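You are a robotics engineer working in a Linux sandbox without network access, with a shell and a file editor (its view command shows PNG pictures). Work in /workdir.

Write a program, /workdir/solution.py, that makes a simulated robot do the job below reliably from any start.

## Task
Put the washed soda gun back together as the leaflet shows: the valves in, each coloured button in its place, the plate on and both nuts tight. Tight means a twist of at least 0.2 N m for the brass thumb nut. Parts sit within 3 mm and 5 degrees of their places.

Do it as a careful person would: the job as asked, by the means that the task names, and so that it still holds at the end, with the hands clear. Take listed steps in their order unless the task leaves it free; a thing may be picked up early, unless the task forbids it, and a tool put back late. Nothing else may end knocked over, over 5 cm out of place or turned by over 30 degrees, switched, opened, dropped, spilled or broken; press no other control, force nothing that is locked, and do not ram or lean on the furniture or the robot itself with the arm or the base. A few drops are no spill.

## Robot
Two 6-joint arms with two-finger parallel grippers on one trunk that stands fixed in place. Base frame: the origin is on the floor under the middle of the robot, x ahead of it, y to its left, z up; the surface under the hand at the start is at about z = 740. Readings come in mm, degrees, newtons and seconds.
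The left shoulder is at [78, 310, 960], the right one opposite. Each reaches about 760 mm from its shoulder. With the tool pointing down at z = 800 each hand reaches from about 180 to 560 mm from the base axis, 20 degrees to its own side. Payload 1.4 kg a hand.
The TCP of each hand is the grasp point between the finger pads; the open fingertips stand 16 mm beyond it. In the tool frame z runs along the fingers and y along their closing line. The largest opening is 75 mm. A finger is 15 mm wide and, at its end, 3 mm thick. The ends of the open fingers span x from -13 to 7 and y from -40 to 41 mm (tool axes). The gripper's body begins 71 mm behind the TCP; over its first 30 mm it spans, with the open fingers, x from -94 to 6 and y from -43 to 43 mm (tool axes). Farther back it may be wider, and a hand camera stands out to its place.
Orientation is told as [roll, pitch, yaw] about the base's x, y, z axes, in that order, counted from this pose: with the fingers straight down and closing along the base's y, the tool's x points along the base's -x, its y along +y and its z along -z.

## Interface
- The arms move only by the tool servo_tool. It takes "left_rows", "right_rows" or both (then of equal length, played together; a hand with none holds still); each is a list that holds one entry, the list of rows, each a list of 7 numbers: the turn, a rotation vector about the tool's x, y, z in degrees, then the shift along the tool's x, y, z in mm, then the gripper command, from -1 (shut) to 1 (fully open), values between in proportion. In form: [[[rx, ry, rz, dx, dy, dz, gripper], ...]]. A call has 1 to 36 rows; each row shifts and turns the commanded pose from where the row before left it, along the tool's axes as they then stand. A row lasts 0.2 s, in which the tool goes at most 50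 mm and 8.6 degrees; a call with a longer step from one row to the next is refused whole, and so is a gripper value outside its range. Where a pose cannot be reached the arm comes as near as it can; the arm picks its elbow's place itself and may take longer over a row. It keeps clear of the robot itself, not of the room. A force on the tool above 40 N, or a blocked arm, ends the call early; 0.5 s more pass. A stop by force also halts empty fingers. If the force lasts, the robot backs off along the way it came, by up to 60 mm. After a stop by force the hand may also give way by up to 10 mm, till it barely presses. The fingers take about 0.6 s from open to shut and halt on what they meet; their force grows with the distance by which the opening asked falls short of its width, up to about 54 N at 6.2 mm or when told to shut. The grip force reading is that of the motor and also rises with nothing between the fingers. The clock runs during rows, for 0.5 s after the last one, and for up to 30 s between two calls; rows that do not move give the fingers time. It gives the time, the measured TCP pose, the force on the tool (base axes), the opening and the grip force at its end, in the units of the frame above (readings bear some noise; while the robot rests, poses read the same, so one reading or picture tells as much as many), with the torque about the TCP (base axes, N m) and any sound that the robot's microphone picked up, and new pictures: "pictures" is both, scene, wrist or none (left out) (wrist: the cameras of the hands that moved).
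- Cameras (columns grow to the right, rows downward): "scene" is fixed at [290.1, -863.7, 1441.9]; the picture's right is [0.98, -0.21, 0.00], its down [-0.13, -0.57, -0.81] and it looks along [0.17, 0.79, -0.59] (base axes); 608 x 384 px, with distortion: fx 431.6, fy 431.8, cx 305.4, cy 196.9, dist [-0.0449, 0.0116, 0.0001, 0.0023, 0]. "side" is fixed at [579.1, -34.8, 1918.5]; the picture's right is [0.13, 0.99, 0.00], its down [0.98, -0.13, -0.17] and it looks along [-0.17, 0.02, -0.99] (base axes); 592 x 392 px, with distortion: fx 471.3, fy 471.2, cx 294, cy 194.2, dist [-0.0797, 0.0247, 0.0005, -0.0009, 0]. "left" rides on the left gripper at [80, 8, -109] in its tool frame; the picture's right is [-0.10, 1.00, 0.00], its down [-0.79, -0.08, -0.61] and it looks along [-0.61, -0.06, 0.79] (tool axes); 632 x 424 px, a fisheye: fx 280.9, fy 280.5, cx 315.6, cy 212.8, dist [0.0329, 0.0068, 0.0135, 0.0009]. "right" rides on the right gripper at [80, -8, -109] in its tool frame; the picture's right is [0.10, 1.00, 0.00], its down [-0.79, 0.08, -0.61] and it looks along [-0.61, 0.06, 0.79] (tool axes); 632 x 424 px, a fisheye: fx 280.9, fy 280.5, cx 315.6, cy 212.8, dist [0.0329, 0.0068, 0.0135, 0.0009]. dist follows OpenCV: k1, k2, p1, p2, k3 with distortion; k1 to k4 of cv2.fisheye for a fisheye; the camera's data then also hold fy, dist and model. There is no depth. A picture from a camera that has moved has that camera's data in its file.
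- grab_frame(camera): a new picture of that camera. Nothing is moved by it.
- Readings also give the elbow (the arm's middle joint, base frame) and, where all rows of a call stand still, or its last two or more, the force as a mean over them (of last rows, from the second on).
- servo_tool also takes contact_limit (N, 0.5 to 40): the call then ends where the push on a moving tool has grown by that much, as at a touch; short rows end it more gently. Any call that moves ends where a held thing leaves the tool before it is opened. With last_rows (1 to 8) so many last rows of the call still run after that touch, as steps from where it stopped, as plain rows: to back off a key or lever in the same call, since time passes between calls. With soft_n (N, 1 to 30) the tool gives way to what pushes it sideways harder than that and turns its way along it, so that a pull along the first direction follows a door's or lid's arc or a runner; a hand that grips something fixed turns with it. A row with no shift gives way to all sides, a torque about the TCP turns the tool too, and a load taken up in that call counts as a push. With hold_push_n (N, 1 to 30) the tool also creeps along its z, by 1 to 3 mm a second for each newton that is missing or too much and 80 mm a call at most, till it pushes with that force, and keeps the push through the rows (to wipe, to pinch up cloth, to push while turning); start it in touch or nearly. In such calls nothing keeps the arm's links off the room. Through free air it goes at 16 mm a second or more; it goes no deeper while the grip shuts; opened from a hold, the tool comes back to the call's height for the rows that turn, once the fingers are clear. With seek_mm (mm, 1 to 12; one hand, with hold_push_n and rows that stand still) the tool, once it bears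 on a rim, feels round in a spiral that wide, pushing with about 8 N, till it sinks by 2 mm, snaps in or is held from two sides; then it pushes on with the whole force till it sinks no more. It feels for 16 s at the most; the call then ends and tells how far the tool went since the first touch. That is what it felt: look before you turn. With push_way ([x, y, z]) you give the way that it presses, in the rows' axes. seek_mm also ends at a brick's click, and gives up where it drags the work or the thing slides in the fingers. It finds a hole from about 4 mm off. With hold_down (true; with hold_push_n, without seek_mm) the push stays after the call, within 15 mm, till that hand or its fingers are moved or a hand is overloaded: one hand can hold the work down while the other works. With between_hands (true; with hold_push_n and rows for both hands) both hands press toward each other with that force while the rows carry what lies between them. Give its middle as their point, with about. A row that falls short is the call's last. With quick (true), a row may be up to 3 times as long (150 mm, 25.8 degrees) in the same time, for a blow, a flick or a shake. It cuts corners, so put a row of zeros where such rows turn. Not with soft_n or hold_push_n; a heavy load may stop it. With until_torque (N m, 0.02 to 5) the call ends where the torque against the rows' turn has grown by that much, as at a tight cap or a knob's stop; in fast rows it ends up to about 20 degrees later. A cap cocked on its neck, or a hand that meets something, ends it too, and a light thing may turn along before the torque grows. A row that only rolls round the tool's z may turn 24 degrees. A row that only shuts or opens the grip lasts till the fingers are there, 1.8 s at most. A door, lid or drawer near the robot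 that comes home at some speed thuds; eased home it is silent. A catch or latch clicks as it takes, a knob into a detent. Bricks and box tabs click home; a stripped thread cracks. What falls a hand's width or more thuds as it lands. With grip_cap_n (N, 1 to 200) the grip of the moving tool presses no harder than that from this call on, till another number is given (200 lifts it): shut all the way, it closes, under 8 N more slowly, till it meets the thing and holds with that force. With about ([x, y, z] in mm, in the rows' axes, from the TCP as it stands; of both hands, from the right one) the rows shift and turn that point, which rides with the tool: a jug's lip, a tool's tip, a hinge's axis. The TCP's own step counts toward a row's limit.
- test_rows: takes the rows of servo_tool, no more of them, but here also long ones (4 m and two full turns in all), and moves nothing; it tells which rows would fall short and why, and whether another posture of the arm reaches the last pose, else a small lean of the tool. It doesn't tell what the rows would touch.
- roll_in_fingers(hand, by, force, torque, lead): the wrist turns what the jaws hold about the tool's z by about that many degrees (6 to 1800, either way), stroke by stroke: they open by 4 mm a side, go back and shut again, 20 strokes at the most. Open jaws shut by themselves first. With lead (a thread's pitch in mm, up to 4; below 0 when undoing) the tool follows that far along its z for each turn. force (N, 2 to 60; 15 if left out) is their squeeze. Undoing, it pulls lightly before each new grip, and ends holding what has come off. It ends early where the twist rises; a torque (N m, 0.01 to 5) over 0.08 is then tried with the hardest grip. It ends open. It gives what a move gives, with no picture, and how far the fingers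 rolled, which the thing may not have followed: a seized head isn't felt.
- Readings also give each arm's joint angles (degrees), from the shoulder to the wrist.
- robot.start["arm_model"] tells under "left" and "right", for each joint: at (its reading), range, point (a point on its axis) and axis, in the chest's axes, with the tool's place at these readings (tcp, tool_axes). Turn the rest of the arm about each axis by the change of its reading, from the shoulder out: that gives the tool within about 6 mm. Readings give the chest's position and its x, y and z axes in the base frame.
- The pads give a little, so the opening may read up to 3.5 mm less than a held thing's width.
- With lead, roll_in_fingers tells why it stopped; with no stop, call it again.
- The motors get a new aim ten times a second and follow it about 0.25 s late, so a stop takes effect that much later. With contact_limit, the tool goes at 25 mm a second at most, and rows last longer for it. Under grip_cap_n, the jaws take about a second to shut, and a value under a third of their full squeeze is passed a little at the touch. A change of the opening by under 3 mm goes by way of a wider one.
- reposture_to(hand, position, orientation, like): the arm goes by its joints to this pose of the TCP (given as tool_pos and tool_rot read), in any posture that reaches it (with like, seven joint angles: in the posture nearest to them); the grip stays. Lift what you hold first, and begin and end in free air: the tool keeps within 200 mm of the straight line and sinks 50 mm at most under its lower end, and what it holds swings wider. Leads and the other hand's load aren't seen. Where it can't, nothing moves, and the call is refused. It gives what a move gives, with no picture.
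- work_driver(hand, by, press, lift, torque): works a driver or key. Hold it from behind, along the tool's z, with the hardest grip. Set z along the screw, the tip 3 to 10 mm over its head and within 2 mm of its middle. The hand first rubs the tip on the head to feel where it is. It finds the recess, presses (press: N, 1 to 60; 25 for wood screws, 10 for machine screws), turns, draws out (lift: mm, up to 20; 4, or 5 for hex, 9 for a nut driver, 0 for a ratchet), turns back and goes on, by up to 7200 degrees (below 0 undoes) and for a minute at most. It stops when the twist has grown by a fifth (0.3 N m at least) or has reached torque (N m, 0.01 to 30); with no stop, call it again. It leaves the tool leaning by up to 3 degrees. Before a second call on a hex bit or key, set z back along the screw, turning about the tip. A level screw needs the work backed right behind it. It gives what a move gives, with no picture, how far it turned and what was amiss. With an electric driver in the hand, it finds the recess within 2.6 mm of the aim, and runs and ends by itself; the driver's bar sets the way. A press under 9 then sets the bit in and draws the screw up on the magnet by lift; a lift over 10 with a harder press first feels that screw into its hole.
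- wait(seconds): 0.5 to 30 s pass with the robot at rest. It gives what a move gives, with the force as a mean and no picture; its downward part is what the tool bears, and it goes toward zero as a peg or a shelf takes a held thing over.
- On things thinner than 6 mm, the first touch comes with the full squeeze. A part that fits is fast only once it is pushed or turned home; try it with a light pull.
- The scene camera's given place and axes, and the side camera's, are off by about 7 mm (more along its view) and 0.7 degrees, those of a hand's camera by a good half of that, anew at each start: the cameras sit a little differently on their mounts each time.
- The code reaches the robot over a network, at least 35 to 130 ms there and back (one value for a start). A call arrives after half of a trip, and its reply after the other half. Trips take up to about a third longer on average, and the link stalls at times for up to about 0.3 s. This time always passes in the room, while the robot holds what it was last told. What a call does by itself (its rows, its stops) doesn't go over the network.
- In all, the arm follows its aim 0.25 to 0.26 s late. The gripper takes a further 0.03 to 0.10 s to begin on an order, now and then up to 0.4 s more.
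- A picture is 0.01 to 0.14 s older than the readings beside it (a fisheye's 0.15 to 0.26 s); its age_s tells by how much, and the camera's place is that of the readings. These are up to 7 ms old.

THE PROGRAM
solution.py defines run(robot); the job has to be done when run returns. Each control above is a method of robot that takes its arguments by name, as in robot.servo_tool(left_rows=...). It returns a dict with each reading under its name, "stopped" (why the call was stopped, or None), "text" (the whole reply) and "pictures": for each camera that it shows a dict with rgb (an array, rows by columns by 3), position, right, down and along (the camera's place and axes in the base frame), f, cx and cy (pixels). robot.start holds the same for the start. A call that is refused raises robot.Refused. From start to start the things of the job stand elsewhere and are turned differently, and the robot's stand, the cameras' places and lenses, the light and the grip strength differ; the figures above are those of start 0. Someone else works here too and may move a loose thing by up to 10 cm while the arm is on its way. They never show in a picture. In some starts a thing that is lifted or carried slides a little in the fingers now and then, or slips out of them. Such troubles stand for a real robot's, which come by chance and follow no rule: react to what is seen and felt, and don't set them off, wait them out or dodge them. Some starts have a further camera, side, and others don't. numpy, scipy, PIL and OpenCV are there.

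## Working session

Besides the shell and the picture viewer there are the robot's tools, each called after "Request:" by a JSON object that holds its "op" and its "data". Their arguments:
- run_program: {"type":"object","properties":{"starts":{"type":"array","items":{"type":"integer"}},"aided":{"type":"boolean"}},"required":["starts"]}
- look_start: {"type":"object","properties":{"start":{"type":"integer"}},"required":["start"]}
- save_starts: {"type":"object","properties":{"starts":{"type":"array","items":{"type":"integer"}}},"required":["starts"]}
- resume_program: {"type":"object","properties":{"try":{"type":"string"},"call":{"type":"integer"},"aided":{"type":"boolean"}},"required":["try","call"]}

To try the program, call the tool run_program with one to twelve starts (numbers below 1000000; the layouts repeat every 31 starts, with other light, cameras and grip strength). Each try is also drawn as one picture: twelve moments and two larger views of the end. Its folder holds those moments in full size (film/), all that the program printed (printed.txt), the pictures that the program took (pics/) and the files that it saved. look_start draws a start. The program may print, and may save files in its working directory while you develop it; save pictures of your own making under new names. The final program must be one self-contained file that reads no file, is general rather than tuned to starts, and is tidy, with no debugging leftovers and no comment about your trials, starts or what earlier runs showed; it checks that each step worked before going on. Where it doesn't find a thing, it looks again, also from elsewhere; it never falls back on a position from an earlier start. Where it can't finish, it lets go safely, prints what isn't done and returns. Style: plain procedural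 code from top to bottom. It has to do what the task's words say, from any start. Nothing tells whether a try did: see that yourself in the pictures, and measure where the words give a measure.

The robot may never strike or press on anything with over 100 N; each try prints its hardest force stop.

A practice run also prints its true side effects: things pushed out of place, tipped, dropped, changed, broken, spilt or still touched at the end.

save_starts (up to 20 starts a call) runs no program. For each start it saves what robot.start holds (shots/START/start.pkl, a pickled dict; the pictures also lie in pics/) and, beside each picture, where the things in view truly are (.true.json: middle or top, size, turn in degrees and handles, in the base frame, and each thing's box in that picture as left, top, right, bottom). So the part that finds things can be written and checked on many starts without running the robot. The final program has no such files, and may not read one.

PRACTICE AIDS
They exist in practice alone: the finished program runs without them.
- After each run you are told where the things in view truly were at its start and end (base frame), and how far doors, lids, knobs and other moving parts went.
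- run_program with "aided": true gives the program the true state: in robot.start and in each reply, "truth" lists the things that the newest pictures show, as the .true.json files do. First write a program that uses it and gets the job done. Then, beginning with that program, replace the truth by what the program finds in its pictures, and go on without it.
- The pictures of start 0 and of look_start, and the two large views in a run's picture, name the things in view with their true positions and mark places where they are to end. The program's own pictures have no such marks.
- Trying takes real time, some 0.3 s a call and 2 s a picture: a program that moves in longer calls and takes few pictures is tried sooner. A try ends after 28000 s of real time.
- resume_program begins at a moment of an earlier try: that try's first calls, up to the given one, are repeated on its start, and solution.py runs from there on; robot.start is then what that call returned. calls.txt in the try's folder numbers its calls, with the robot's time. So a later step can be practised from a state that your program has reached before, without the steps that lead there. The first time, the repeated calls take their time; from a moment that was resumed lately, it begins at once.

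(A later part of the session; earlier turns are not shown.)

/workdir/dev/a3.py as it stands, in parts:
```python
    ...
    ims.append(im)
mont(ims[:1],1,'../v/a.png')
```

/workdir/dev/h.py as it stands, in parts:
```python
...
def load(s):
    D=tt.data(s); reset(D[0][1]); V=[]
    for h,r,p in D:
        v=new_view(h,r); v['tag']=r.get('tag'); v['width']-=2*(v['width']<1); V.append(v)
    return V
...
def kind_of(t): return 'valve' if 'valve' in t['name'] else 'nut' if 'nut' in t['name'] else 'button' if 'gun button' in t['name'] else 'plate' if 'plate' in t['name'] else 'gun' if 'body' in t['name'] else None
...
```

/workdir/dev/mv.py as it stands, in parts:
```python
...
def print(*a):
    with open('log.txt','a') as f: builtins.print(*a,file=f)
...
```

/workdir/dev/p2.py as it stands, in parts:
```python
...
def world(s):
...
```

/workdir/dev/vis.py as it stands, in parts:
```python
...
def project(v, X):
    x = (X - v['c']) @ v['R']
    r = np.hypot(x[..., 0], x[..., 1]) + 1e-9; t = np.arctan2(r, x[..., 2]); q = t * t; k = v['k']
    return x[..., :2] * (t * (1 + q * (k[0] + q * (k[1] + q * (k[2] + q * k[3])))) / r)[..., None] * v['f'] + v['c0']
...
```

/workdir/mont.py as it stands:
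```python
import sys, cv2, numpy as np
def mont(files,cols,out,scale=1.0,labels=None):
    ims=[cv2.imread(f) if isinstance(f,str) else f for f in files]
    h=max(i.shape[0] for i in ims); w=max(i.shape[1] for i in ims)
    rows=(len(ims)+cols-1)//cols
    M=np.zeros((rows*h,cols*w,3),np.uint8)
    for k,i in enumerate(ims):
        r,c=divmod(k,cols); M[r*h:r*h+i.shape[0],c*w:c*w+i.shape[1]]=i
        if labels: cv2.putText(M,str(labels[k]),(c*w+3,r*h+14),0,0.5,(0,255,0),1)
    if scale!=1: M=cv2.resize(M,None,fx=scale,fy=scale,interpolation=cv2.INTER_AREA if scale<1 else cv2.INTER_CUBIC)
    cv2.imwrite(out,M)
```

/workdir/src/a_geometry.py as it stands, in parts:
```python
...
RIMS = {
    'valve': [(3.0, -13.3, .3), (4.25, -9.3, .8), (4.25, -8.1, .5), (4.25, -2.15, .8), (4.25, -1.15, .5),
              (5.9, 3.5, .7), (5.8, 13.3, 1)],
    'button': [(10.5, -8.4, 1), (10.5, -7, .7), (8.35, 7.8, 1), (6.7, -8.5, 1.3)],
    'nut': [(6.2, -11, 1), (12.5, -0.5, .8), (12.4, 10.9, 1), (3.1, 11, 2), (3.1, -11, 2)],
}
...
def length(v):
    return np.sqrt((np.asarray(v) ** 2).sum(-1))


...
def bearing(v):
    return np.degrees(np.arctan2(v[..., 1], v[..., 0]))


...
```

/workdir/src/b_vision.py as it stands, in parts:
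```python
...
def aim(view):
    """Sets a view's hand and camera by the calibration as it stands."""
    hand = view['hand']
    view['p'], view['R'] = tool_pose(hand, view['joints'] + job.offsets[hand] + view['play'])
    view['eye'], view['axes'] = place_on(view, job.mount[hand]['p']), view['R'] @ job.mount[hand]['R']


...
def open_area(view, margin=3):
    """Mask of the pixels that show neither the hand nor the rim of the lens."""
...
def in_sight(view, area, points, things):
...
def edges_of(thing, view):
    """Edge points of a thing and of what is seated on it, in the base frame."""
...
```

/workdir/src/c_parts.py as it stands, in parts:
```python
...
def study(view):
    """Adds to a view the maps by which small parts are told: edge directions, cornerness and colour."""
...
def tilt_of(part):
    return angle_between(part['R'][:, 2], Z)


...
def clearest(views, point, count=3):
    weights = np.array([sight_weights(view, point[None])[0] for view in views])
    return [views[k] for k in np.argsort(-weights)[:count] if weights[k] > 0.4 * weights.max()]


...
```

Request:
{"op": "run_program", "data": {"starts": [0,21,4,26,27,29], "aided": true}}

```text
start 0: the program ran to its end; ended at 215 s after 90 calls; force stops 0; side effects: none; picture: runs/020_start0/film.png
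truly, at the start (base frame, mm): soda gun body middle [488.0, 63.0, 805.0], turned -90.0 degrees; gun valve middle [257.0, 177.0, 753.0], turned 56.0 degrees; blue gun button middle [401.0, 66.0, 758.0], turned 94.0 degrees; gun valve middle [578.0, 234.0, 753.0], turned -150.0 degrees; brown gun button middle [314.0, -205.0, 758.0], turned 45.0 degrees; gun valve middle [555.0, 91.0, 763.0], turned -11.0 degrees; yellow gun button middle [557.0, -229.0, 758.0], turned 128.0 degrees; gun valve middle [573.0, 410.0, 745.0], turned -5.0 degrees; green gun button middle [300.0, -24.0, 758.0], turned 55.0 degrees; gun valve middle [363.0, 10.0, 763.0], turned 171.0 degrees; red gun button middle [284.0, -67.0, 758.0], turned 156.0 degrees; gun valve middle [559.0, 185.0, 763.0], turned 4.0 degrees; orange gun button middle [492.0, -308.0, 748.0], turned 2.0 degrees; button plate middle [353.0, 216.0, 761.0], turned -90.0 degrees; brass thumb nut middle [444.0, 219.0, 761.0], turned -23.0 degrees; brass thumb nut middle [373.0, -156.0, 761.0], turned -133.0 degrees
truly, at the end (base frame, mm): soda gun body middle [488.0, 63.0, 805.0], turned -90.0 degrees; gun valve middle [501.0, 118.0, 834.0], turned 90.0 degrees; blue gun button middle [401.0, 66.0, 758.0], turned 94.0 degrees; gun valve middle [578.0, 234.0, 753.0], turned -150.0 degrees; brown gun button middle [314.0, -205.0, 758.0], turned 45.0 degrees; gun valve middle [555.0, 91.0, 763.0], turned -11.0 degrees; yellow gun button middle [557.0, -229.0, 758.0], turned 128.0 degrees; gun valve middle [573.0, 410.0, 745.0], turned -5.0 degrees; green gun button middle [300.0, -24.0, 758.0], turned 55.0 degrees; gun valve middle [501.0, 90.0, 834.0], turned -178.0 degrees; red gun button middle [284.0, -67.0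, 758.0], turned 156.0 degrees; gun valve middle [502.0, 62.0, 834.0], turned -25.0 degrees; orange gun button middle [492.0, -308.0, 748.0], turned 2.0 degrees; button plate middle [353.0, 216.0, 761.0], turned -90.0 degrees; brass thumb nut middle [444.0, 219.0, 761.0], turned -23.0 degrees; brass thumb nut middle [373.0, -156.0, 761.0], turned -133.0 degrees

start 21: the program ran to its end; ended at 112 s after 32 calls; force stops 0; side effects: none; picture: runs/020_start21/film.png
truly, at the start (base frame, mm): soda gun body middle [578.0, -72.0, 805.0], turned -89.0 degrees; gun valve middle [492.0, -41.0, 763.0], turned 126.0 degrees; blue gun button middle [599.0, -246.0, 758.0], turned -147.0 degrees; gun valve middle [677.0, 72.0, 745.0], turned 73.0 degrees; brown gun button middle [494.0, -97.0, 758.0], turned -109.0 degrees; gun valve middle [446.0, 188.0, 763.0], turned 95.0 degrees; yellow gun button middle [394.0, -309.0, 758.0], turned 70.0 degrees; gun valve middle [633.0, 139.0, 763.0], turned -139.0 degrees; green gun button middle [653.0, -222.0, 758.0], turned 89.0 degrees; gun valve middle [521.0, 232.0, 763.0], turned 35.0 degrees; red gun button middle [518.0, -295.0, 758.0], turned -59.0 degrees; gun valve middle [514.0, 143.0, 763.0], turned 92.0 degrees; orange gun button middle [386.0, -188.0, 758.0], turned 85.0 degrees; button plate middle [440.0, 77.0, 761.0], turned -89.0 degrees; brass thumb nut middle [724.0, -44.0, 751.0], turned 127.0 degrees; brass thumb nut middle [475.0, -234.0, 761.0], turned -64.0 degrees
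truly, at the end (base frame, mm): soda gun body middle [578.0, -72.0, 805.0], turned -89.0 degrees; gun valve middle [492.0, -41.0, 763.0], turned 126.0 degrees; blue gun button middle [599.0, -246.0, 758.0], turned -147.0 degrees; gun valve middle [677.0, 72.0, 745.0], turned 73.0 degrees; brown gun button middle [494.0, -97.0, 758.0], turned -109.0 degrees; gun valve middle [446.0, 188.0, 763.0], turned 95.0 degrees; yellow gun button middle [394.0, -309.0, 758.0], turned 70.0 degrees; gun valve middle [633.0, 139.0, 763.0], turned -139.0 degrees; green gun button middle [653.0, -222.0, 758.0], turned 89.0 degrees; gun valve middle [521.0, 232.0, 763.0], turned 35.0 degrees; red gun button middle [518.0, -295.0, 758.0], turned -59.0 degrees; gun valve middle [514.0, 143.0, 763.0], turned 92.0 degrees; orange gun button middle [386.0, -188.0, 758.0], turned 85.0 degrees; button plate middle [440.0, 77.0, 761.0], turned -89.0 degrees; brass thumb nut middle [724.0, -44.0, 751.0], turned 127.0 degrees; brass thumb nut middle [475.0, -234.0, 761.0], turned -64.0 degrees

start 4: the program ran to its end; ended at 100 s after 28 calls; force stops 0; side effects: none; picture: runs/020_start4/film.png
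truly, at the start (base frame, mm): soda gun body middle [585.0, 3.0, 805.0], turned -90.0 degrees; gun valve middle [531.0, 313.0, 763.0], turned -58.0 degrees; blue gun button middle [430.0, -154.0, 758.0], turned 66.0 degrees; gun valve middle [515.0, -15.0, 763.0], turned 41.0 degrees; brown gun button middle [371.0, -108.0, 758.0], turned -62.0 degrees; gun valve middle [517.0, 232.0, 763.0], turned 155.0 degrees; yellow gun button middle [531.0, -345.0, 748.0], turned 148.0 degrees; green gun button middle [580.0, -346.0, 748.0], turned 13.0 degrees; gun valve middle [529.0, 362.0, 753.0], turned -175.0 degrees; red gun button middle [707.0, -93.0, 748.0], turned -157.0 degrees; gun valve middle [505.0, 140.0, 763.0], turned -114.0 degrees; orange gun button middle [455.0, -212.0, 758.0], turned -107.0 degrees; button plate middle [450.0, 155.0, 761.0], turned -90.0 degrees; brass thumb nut middle [384.0, -21.0, 761.0], turned -18.0 degrees; brass thumb nut middle [353.0, -169.0, 751.0], turned 121.0 degrees; door lever middle [139.0, 672.0, 1021.0], turned to -0.0 degrees (shut 0.0, open 40.0)
truly, at the end (base frame, mm): soda gun body middle [585.0, 3.0, 805.0], turned -90.0 degrees; gun valve middle [531.0, 313.0, 763.0], turned -58.0 degrees; blue gun button middle [430.0, -154.0, 758.0], turned 66.0 degrees; gun valve middle [515.0, -15.0, 763.0], turned 41.0 degrees; brown gun button middle [371.0, -108.0, 758.0], turned -62.0 degrees; gun valve middle [517.0, 232.0, 763.0], turned 155.0 degrees; yellow gun button middle [531.0, -345.0, 748.0], turned 148.0 degrees; gun valve middle [630.0, 173.0, 763.0], turned -80.0 degrees; green gun button middle [580.0, -346.0, 748.0], turned 13.0 degrees; gun valve middle [529.0, 362.0, 753.0], turned -175.0 degrees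; red gun button middle [707.0, -93.0, 748.0], turned -157.0 degrees; gun valve middle [505.0, 140.0, 763.0], turned -114.0 degrees; orange gun button middle [455.0, -212.0, 758.0], turned -107.0 degrees; button plate middle [450.0, 155.0, 761.0], turned -90.0 degrees; brass thumb nut middle [384.0, -21.0, 761.0], turned -18.0 degrees; brass thumb nut middle [353.0, -169.0, 751.0], turned 121.0 degrees
truly, parts that move: door lever turns from 0 (shut) to 40 (open) degrees: -0 at the start, -0 to -0 on the way, -0 at the end

start 26: the program ran to its end; ended at 126 s after 36 calls; force stops 0; side effects: none; picture: runs/020_start26/film.png
truly, at the start (base frame, mm): soda gun body middle [500.0, 64.0, 805.0], turned -92.0 degrees; gun valve middle [568.0, 420.0, 753.0], turned 16.0 degrees; blue gun button middle [603.0, -151.0, 758.0], turned -15.0 degrees; gun valve middle [602.0, 304.0, 763.0], turned -169.0 degrees; brown gun button middle [653.0, 39.0, 748.0], turned -97.0 degrees; gun valve middle [459.0, 293.0, 763.0], turned 103.0 degrees; yellow gun button middle [354.0, -85.0, 758.0], turned -17.0 degrees; gun valve middle [633.0, 220.0, 745.0], turned 80.0 degrees; green gun button middle [507.0, -255.0, 758.0], turned -7.0 degrees; gun valve middle [474.0, 253.0, 763.0], turned 98.0 degrees; red gun button middle [596.0, -325.0, 748.0], turned -154.0 degrees; gun valve middle [641.0, 89.0, 753.0], turned -122.0 degrees; orange gun button middle [398.0, -204.0, 758.0], turned 177.0 degrees; button plate middle [399.0, 205.0, 761.0], turned -90.0 degrees; brass thumb nut middle [631.0, -38.0, 751.0], turned 94.0 degrees; brass thumb nut middle [462.0, -272.0, 761.0], turned 154.0 degrees
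truly, at the end (base frame, mm): soda gun body middle [500.0, 64.0, 805.0], turned -92.0 degrees; gun valve middle [568.0, 420.0, 753.0], turned 16.0 degrees; blue gun button middle [603.0, -151.0, 758.0], turned -15.0 degrees; gun valve middle [602.0, 304.0, 763.0], turned -169.0 degrees; brown gun button middle [653.0, 39.0, 748.0], turned -97.0 degrees; gun valve middle [459.0, 293.0, 763.0], turned 103.0 degrees; yellow gun button middle [354.0, -85.0, 758.0], turned -17.0 degrees; gun valve middle [633.0, 220.0, 745.0], turned 80.0 degrees; green gun button middle [507.0, -255.0, 758.0], turned -7.0 degrees; gun valve middle [474.0, 253.0, 763.0], turned 98.0 degrees; red gun button middle [596.0, -325.0, 748.0], turned -154.0 degrees; gun valve middle [641.0, 89.0, 753.0], turned -122.0 degrees; orange gun button middle [398.0, -204.0, 758.0], turned 177.0 degrees; button plate middle [399.0, 205.0, 761.0], turned -90.0 degrees; brass thumb nut middle [631.0, -38.0, 751.0], turned 94.0 degrees; brass thumb nut middle [462.0, -272.0, 761.0], turned 154.0 degrees

start 27: the program crashed; ended at 0 s after 1 calls; force stops 0; side effects: none; picture: runs/020_start27/film.png
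truly, at the start (base frame, mm): soda gun body middle [599.0, -76.0, 805.0], turned 86.0 degrees; gun valve middle [638.0, 87.0, 745.0], turned 72.0 degrees; blue gun button middle [356.0, -354.0, 758.0], turned 150.0 degrees; gun valve middle [418.0, -35.0, 763.0], turned 105.0 degrees; brown gun button middle [497.0, -147.0, 758.0], turned -153.0 degrees; gun valve middle [437.0, -202.0, 763.0], turned 159.0 degrees; yellow gun button middle [376.0, -308.0, 758.0], turned 1.0 degrees; gun valve middle [446.0, -105.0, 763.0], turned -31.0 degrees; green gun button middle [380.0, -136.0, 758.0], turned -176.0 degrees; gun valve middle [608.0, 215.0, 763.0], turned -122.0 degrees; red gun button middle [375.0, -407.0, 758.0], turned 48.0 degrees; gun valve middle [453.0, -36.0, 763.0], turned -165.0 degrees; orange gun button middle [540.0, -390.0, 758.0], turned 127.0 degrees; button plate middle [400.0, 55.0, 761.0], turned -90.0 degrees; brass thumb nut middle [324.0, -234.0, 761.0], turned -70.0 degrees; brass thumb nut middle [405.0, -97.0, 761.0], turned 158.0 degrees
truly, at the end (base frame, mm): soda gun body middle [599.0, -76.0, 805.0], turned 86.0 degrees; gun valve middle [638.0, 87.0, 745.0], turned 72.0 degrees; blue gun button middle [356.0, -354.0, 758.0], turned 150.0 degrees; gun valve middle [418.0, -35.0, 763.0], turned 105.0 degrees; brown gun button middle [497.0, -147.0, 758.0], turned -153.0 degrees; gun valve middle [437.0, -202.0, 763.0], turned 159.0 degrees; yellow gun button middle [376.0, -308.0, 758.0], turned 1.0 degrees; gun valve middle [446.0, -105.0, 763.0], turned -31.0 degrees; green gun button middle [380.0, -136.0, 758.0], turned -176.0 degrees; gun valve middle [608.0, 215.0, 763.0], turned -122.0 degrees; red gun button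 middle [375.0, -407.0, 758.0], turned 48.0 degrees; gun valve middle [453.0, -36.0, 763.0], turned -165.0 degrees; orange gun button middle [540.0, -390.0, 758.0], turned 127.0 degrees; button plate middle [400.0, 55.0, 761.0], turned -90.0 degrees; brass thumb nut middle [324.0, -234.0, 761.0], turned -70.0 degrees; brass thumb nut middle [405.0, -97.0, 761.0], turned 158.0 degrees
Traceback (most recent call last):
  File "solution.py", line 1562, in run
    begin(robot); views=survey()
                        ~~~~~~^^
  File "solution.py", line 1136, in survey
    follow('right', [PARKED['right']])
    ~~~~~~^^^^^^^^^^^^^^^^^^^^^^^^^^^^
  File "solution.py", line 752, in follow
    job.reply = job.robot.servo_tool(**{hand + '_rows': [rows[first:first + 36]]}, pictures=pictures, **limits)
                ~~~~~~~~~~~~~~~~~~~~^^^^^^^^^^^^^^^^^^^^^^^^^^^^^^^^^^^^^^^^^^^^^^^^^^^^^^^^^^^^^^^^^^^^^^^^^^^
Refused: 1.0053333333333332 is not a number from -1 to 1

start 29: the program ran to its end; ended at 102 s after 27 calls; force stops 0; side effects: none; picture: runs/020_start29/film.png
truly, at the start (base frame, mm): soda gun body middle [547.0, -172.0, 804.0], turned 122.0 degrees; gun valve middle [299.0, 397.0, 763.0], turned 44.0 degrees; blue gun button middle [357.0, 156.0, 758.0], turned 97.0 degrees; gun valve middle [393.0, 44.0, 763.0], turned -176.0 degrees; brown gun button middle [554.0, 215.0, 748.0], turned 52.0 degrees; gun valve middle [410.0, 198.0, 763.0], turned 142.0 degrees; yellow gun button middle [483.0, 93.0, 758.0], turned -97.0 degrees; gun valve middle [422.0, 154.0, 763.0], turned 118.0 degrees; green gun button middle [656.0, 61.0, 758.0], turned 4.0 degrees; gun valve middle [243.0, 98.0, 763.0], turned -78.0 degrees; red gun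 button middle [386.0, -7.0, 758.0], turned 0.0 degrees; gun valve middle [388.0, 129.0, 763.0], turned 40.0 degrees; orange gun button middle [433.0, 113.0, 758.0], turned -28.0 degrees; button plate middle [279.0, 145.0, 761.0], turned -45.0 degrees; brass thumb nut middle [637.0, 220.0, 751.0], turned 163.0 degrees; brass thumb nut middle [438.0, 15.0, 761.0], turned -39.0 degrees
truly, at the end (base frame, mm): soda gun body middle [547.0, -172.0, 804.0], turned 122.0 degrees; gun valve middle [299.0, 397.0, 763.0], turned 44.0 degrees; blue gun button middle [357.0, 156.0, 758.0], turned 97.0 degrees; gun valve middle [393.0, 44.0, 763.0], turned -176.0 degrees; brown gun button middle [554.0, 215.0, 748.0], turned 52.0 degrees; gun valve middle [410.0, 198.0, 763.0], turned 142.0 degrees; yellow gun button middle [483.0, 93.0, 758.0], turned -97.0 degrees; gun valve middle [422.0, 154.0, 763.0], turned 118.0 degrees; green gun button middle [656.0, 61.0, 758.0], turned 4.0 degrees; gun valve middle [243.0, 98.0, 763.0], turned -78.0 degrees; red gun button middle [386.0, -7.0, 758.0], turned 0.0 degrees; gun valve middle [388.0, 129.0, 763.0], turned 40.0 degrees; orange gun button middle [433.0, 113.0, 758.0], turned -28.0 degrees; button plate middle [279.0, 145.0, 761.0], turned -45.0 degrees; brass thumb nut middle [637.0, 220.0, 751.0], turned 163.0 degrees; brass thumb nut middle [438.0, 15.0, 761.0], turned -39.0 degrees
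```

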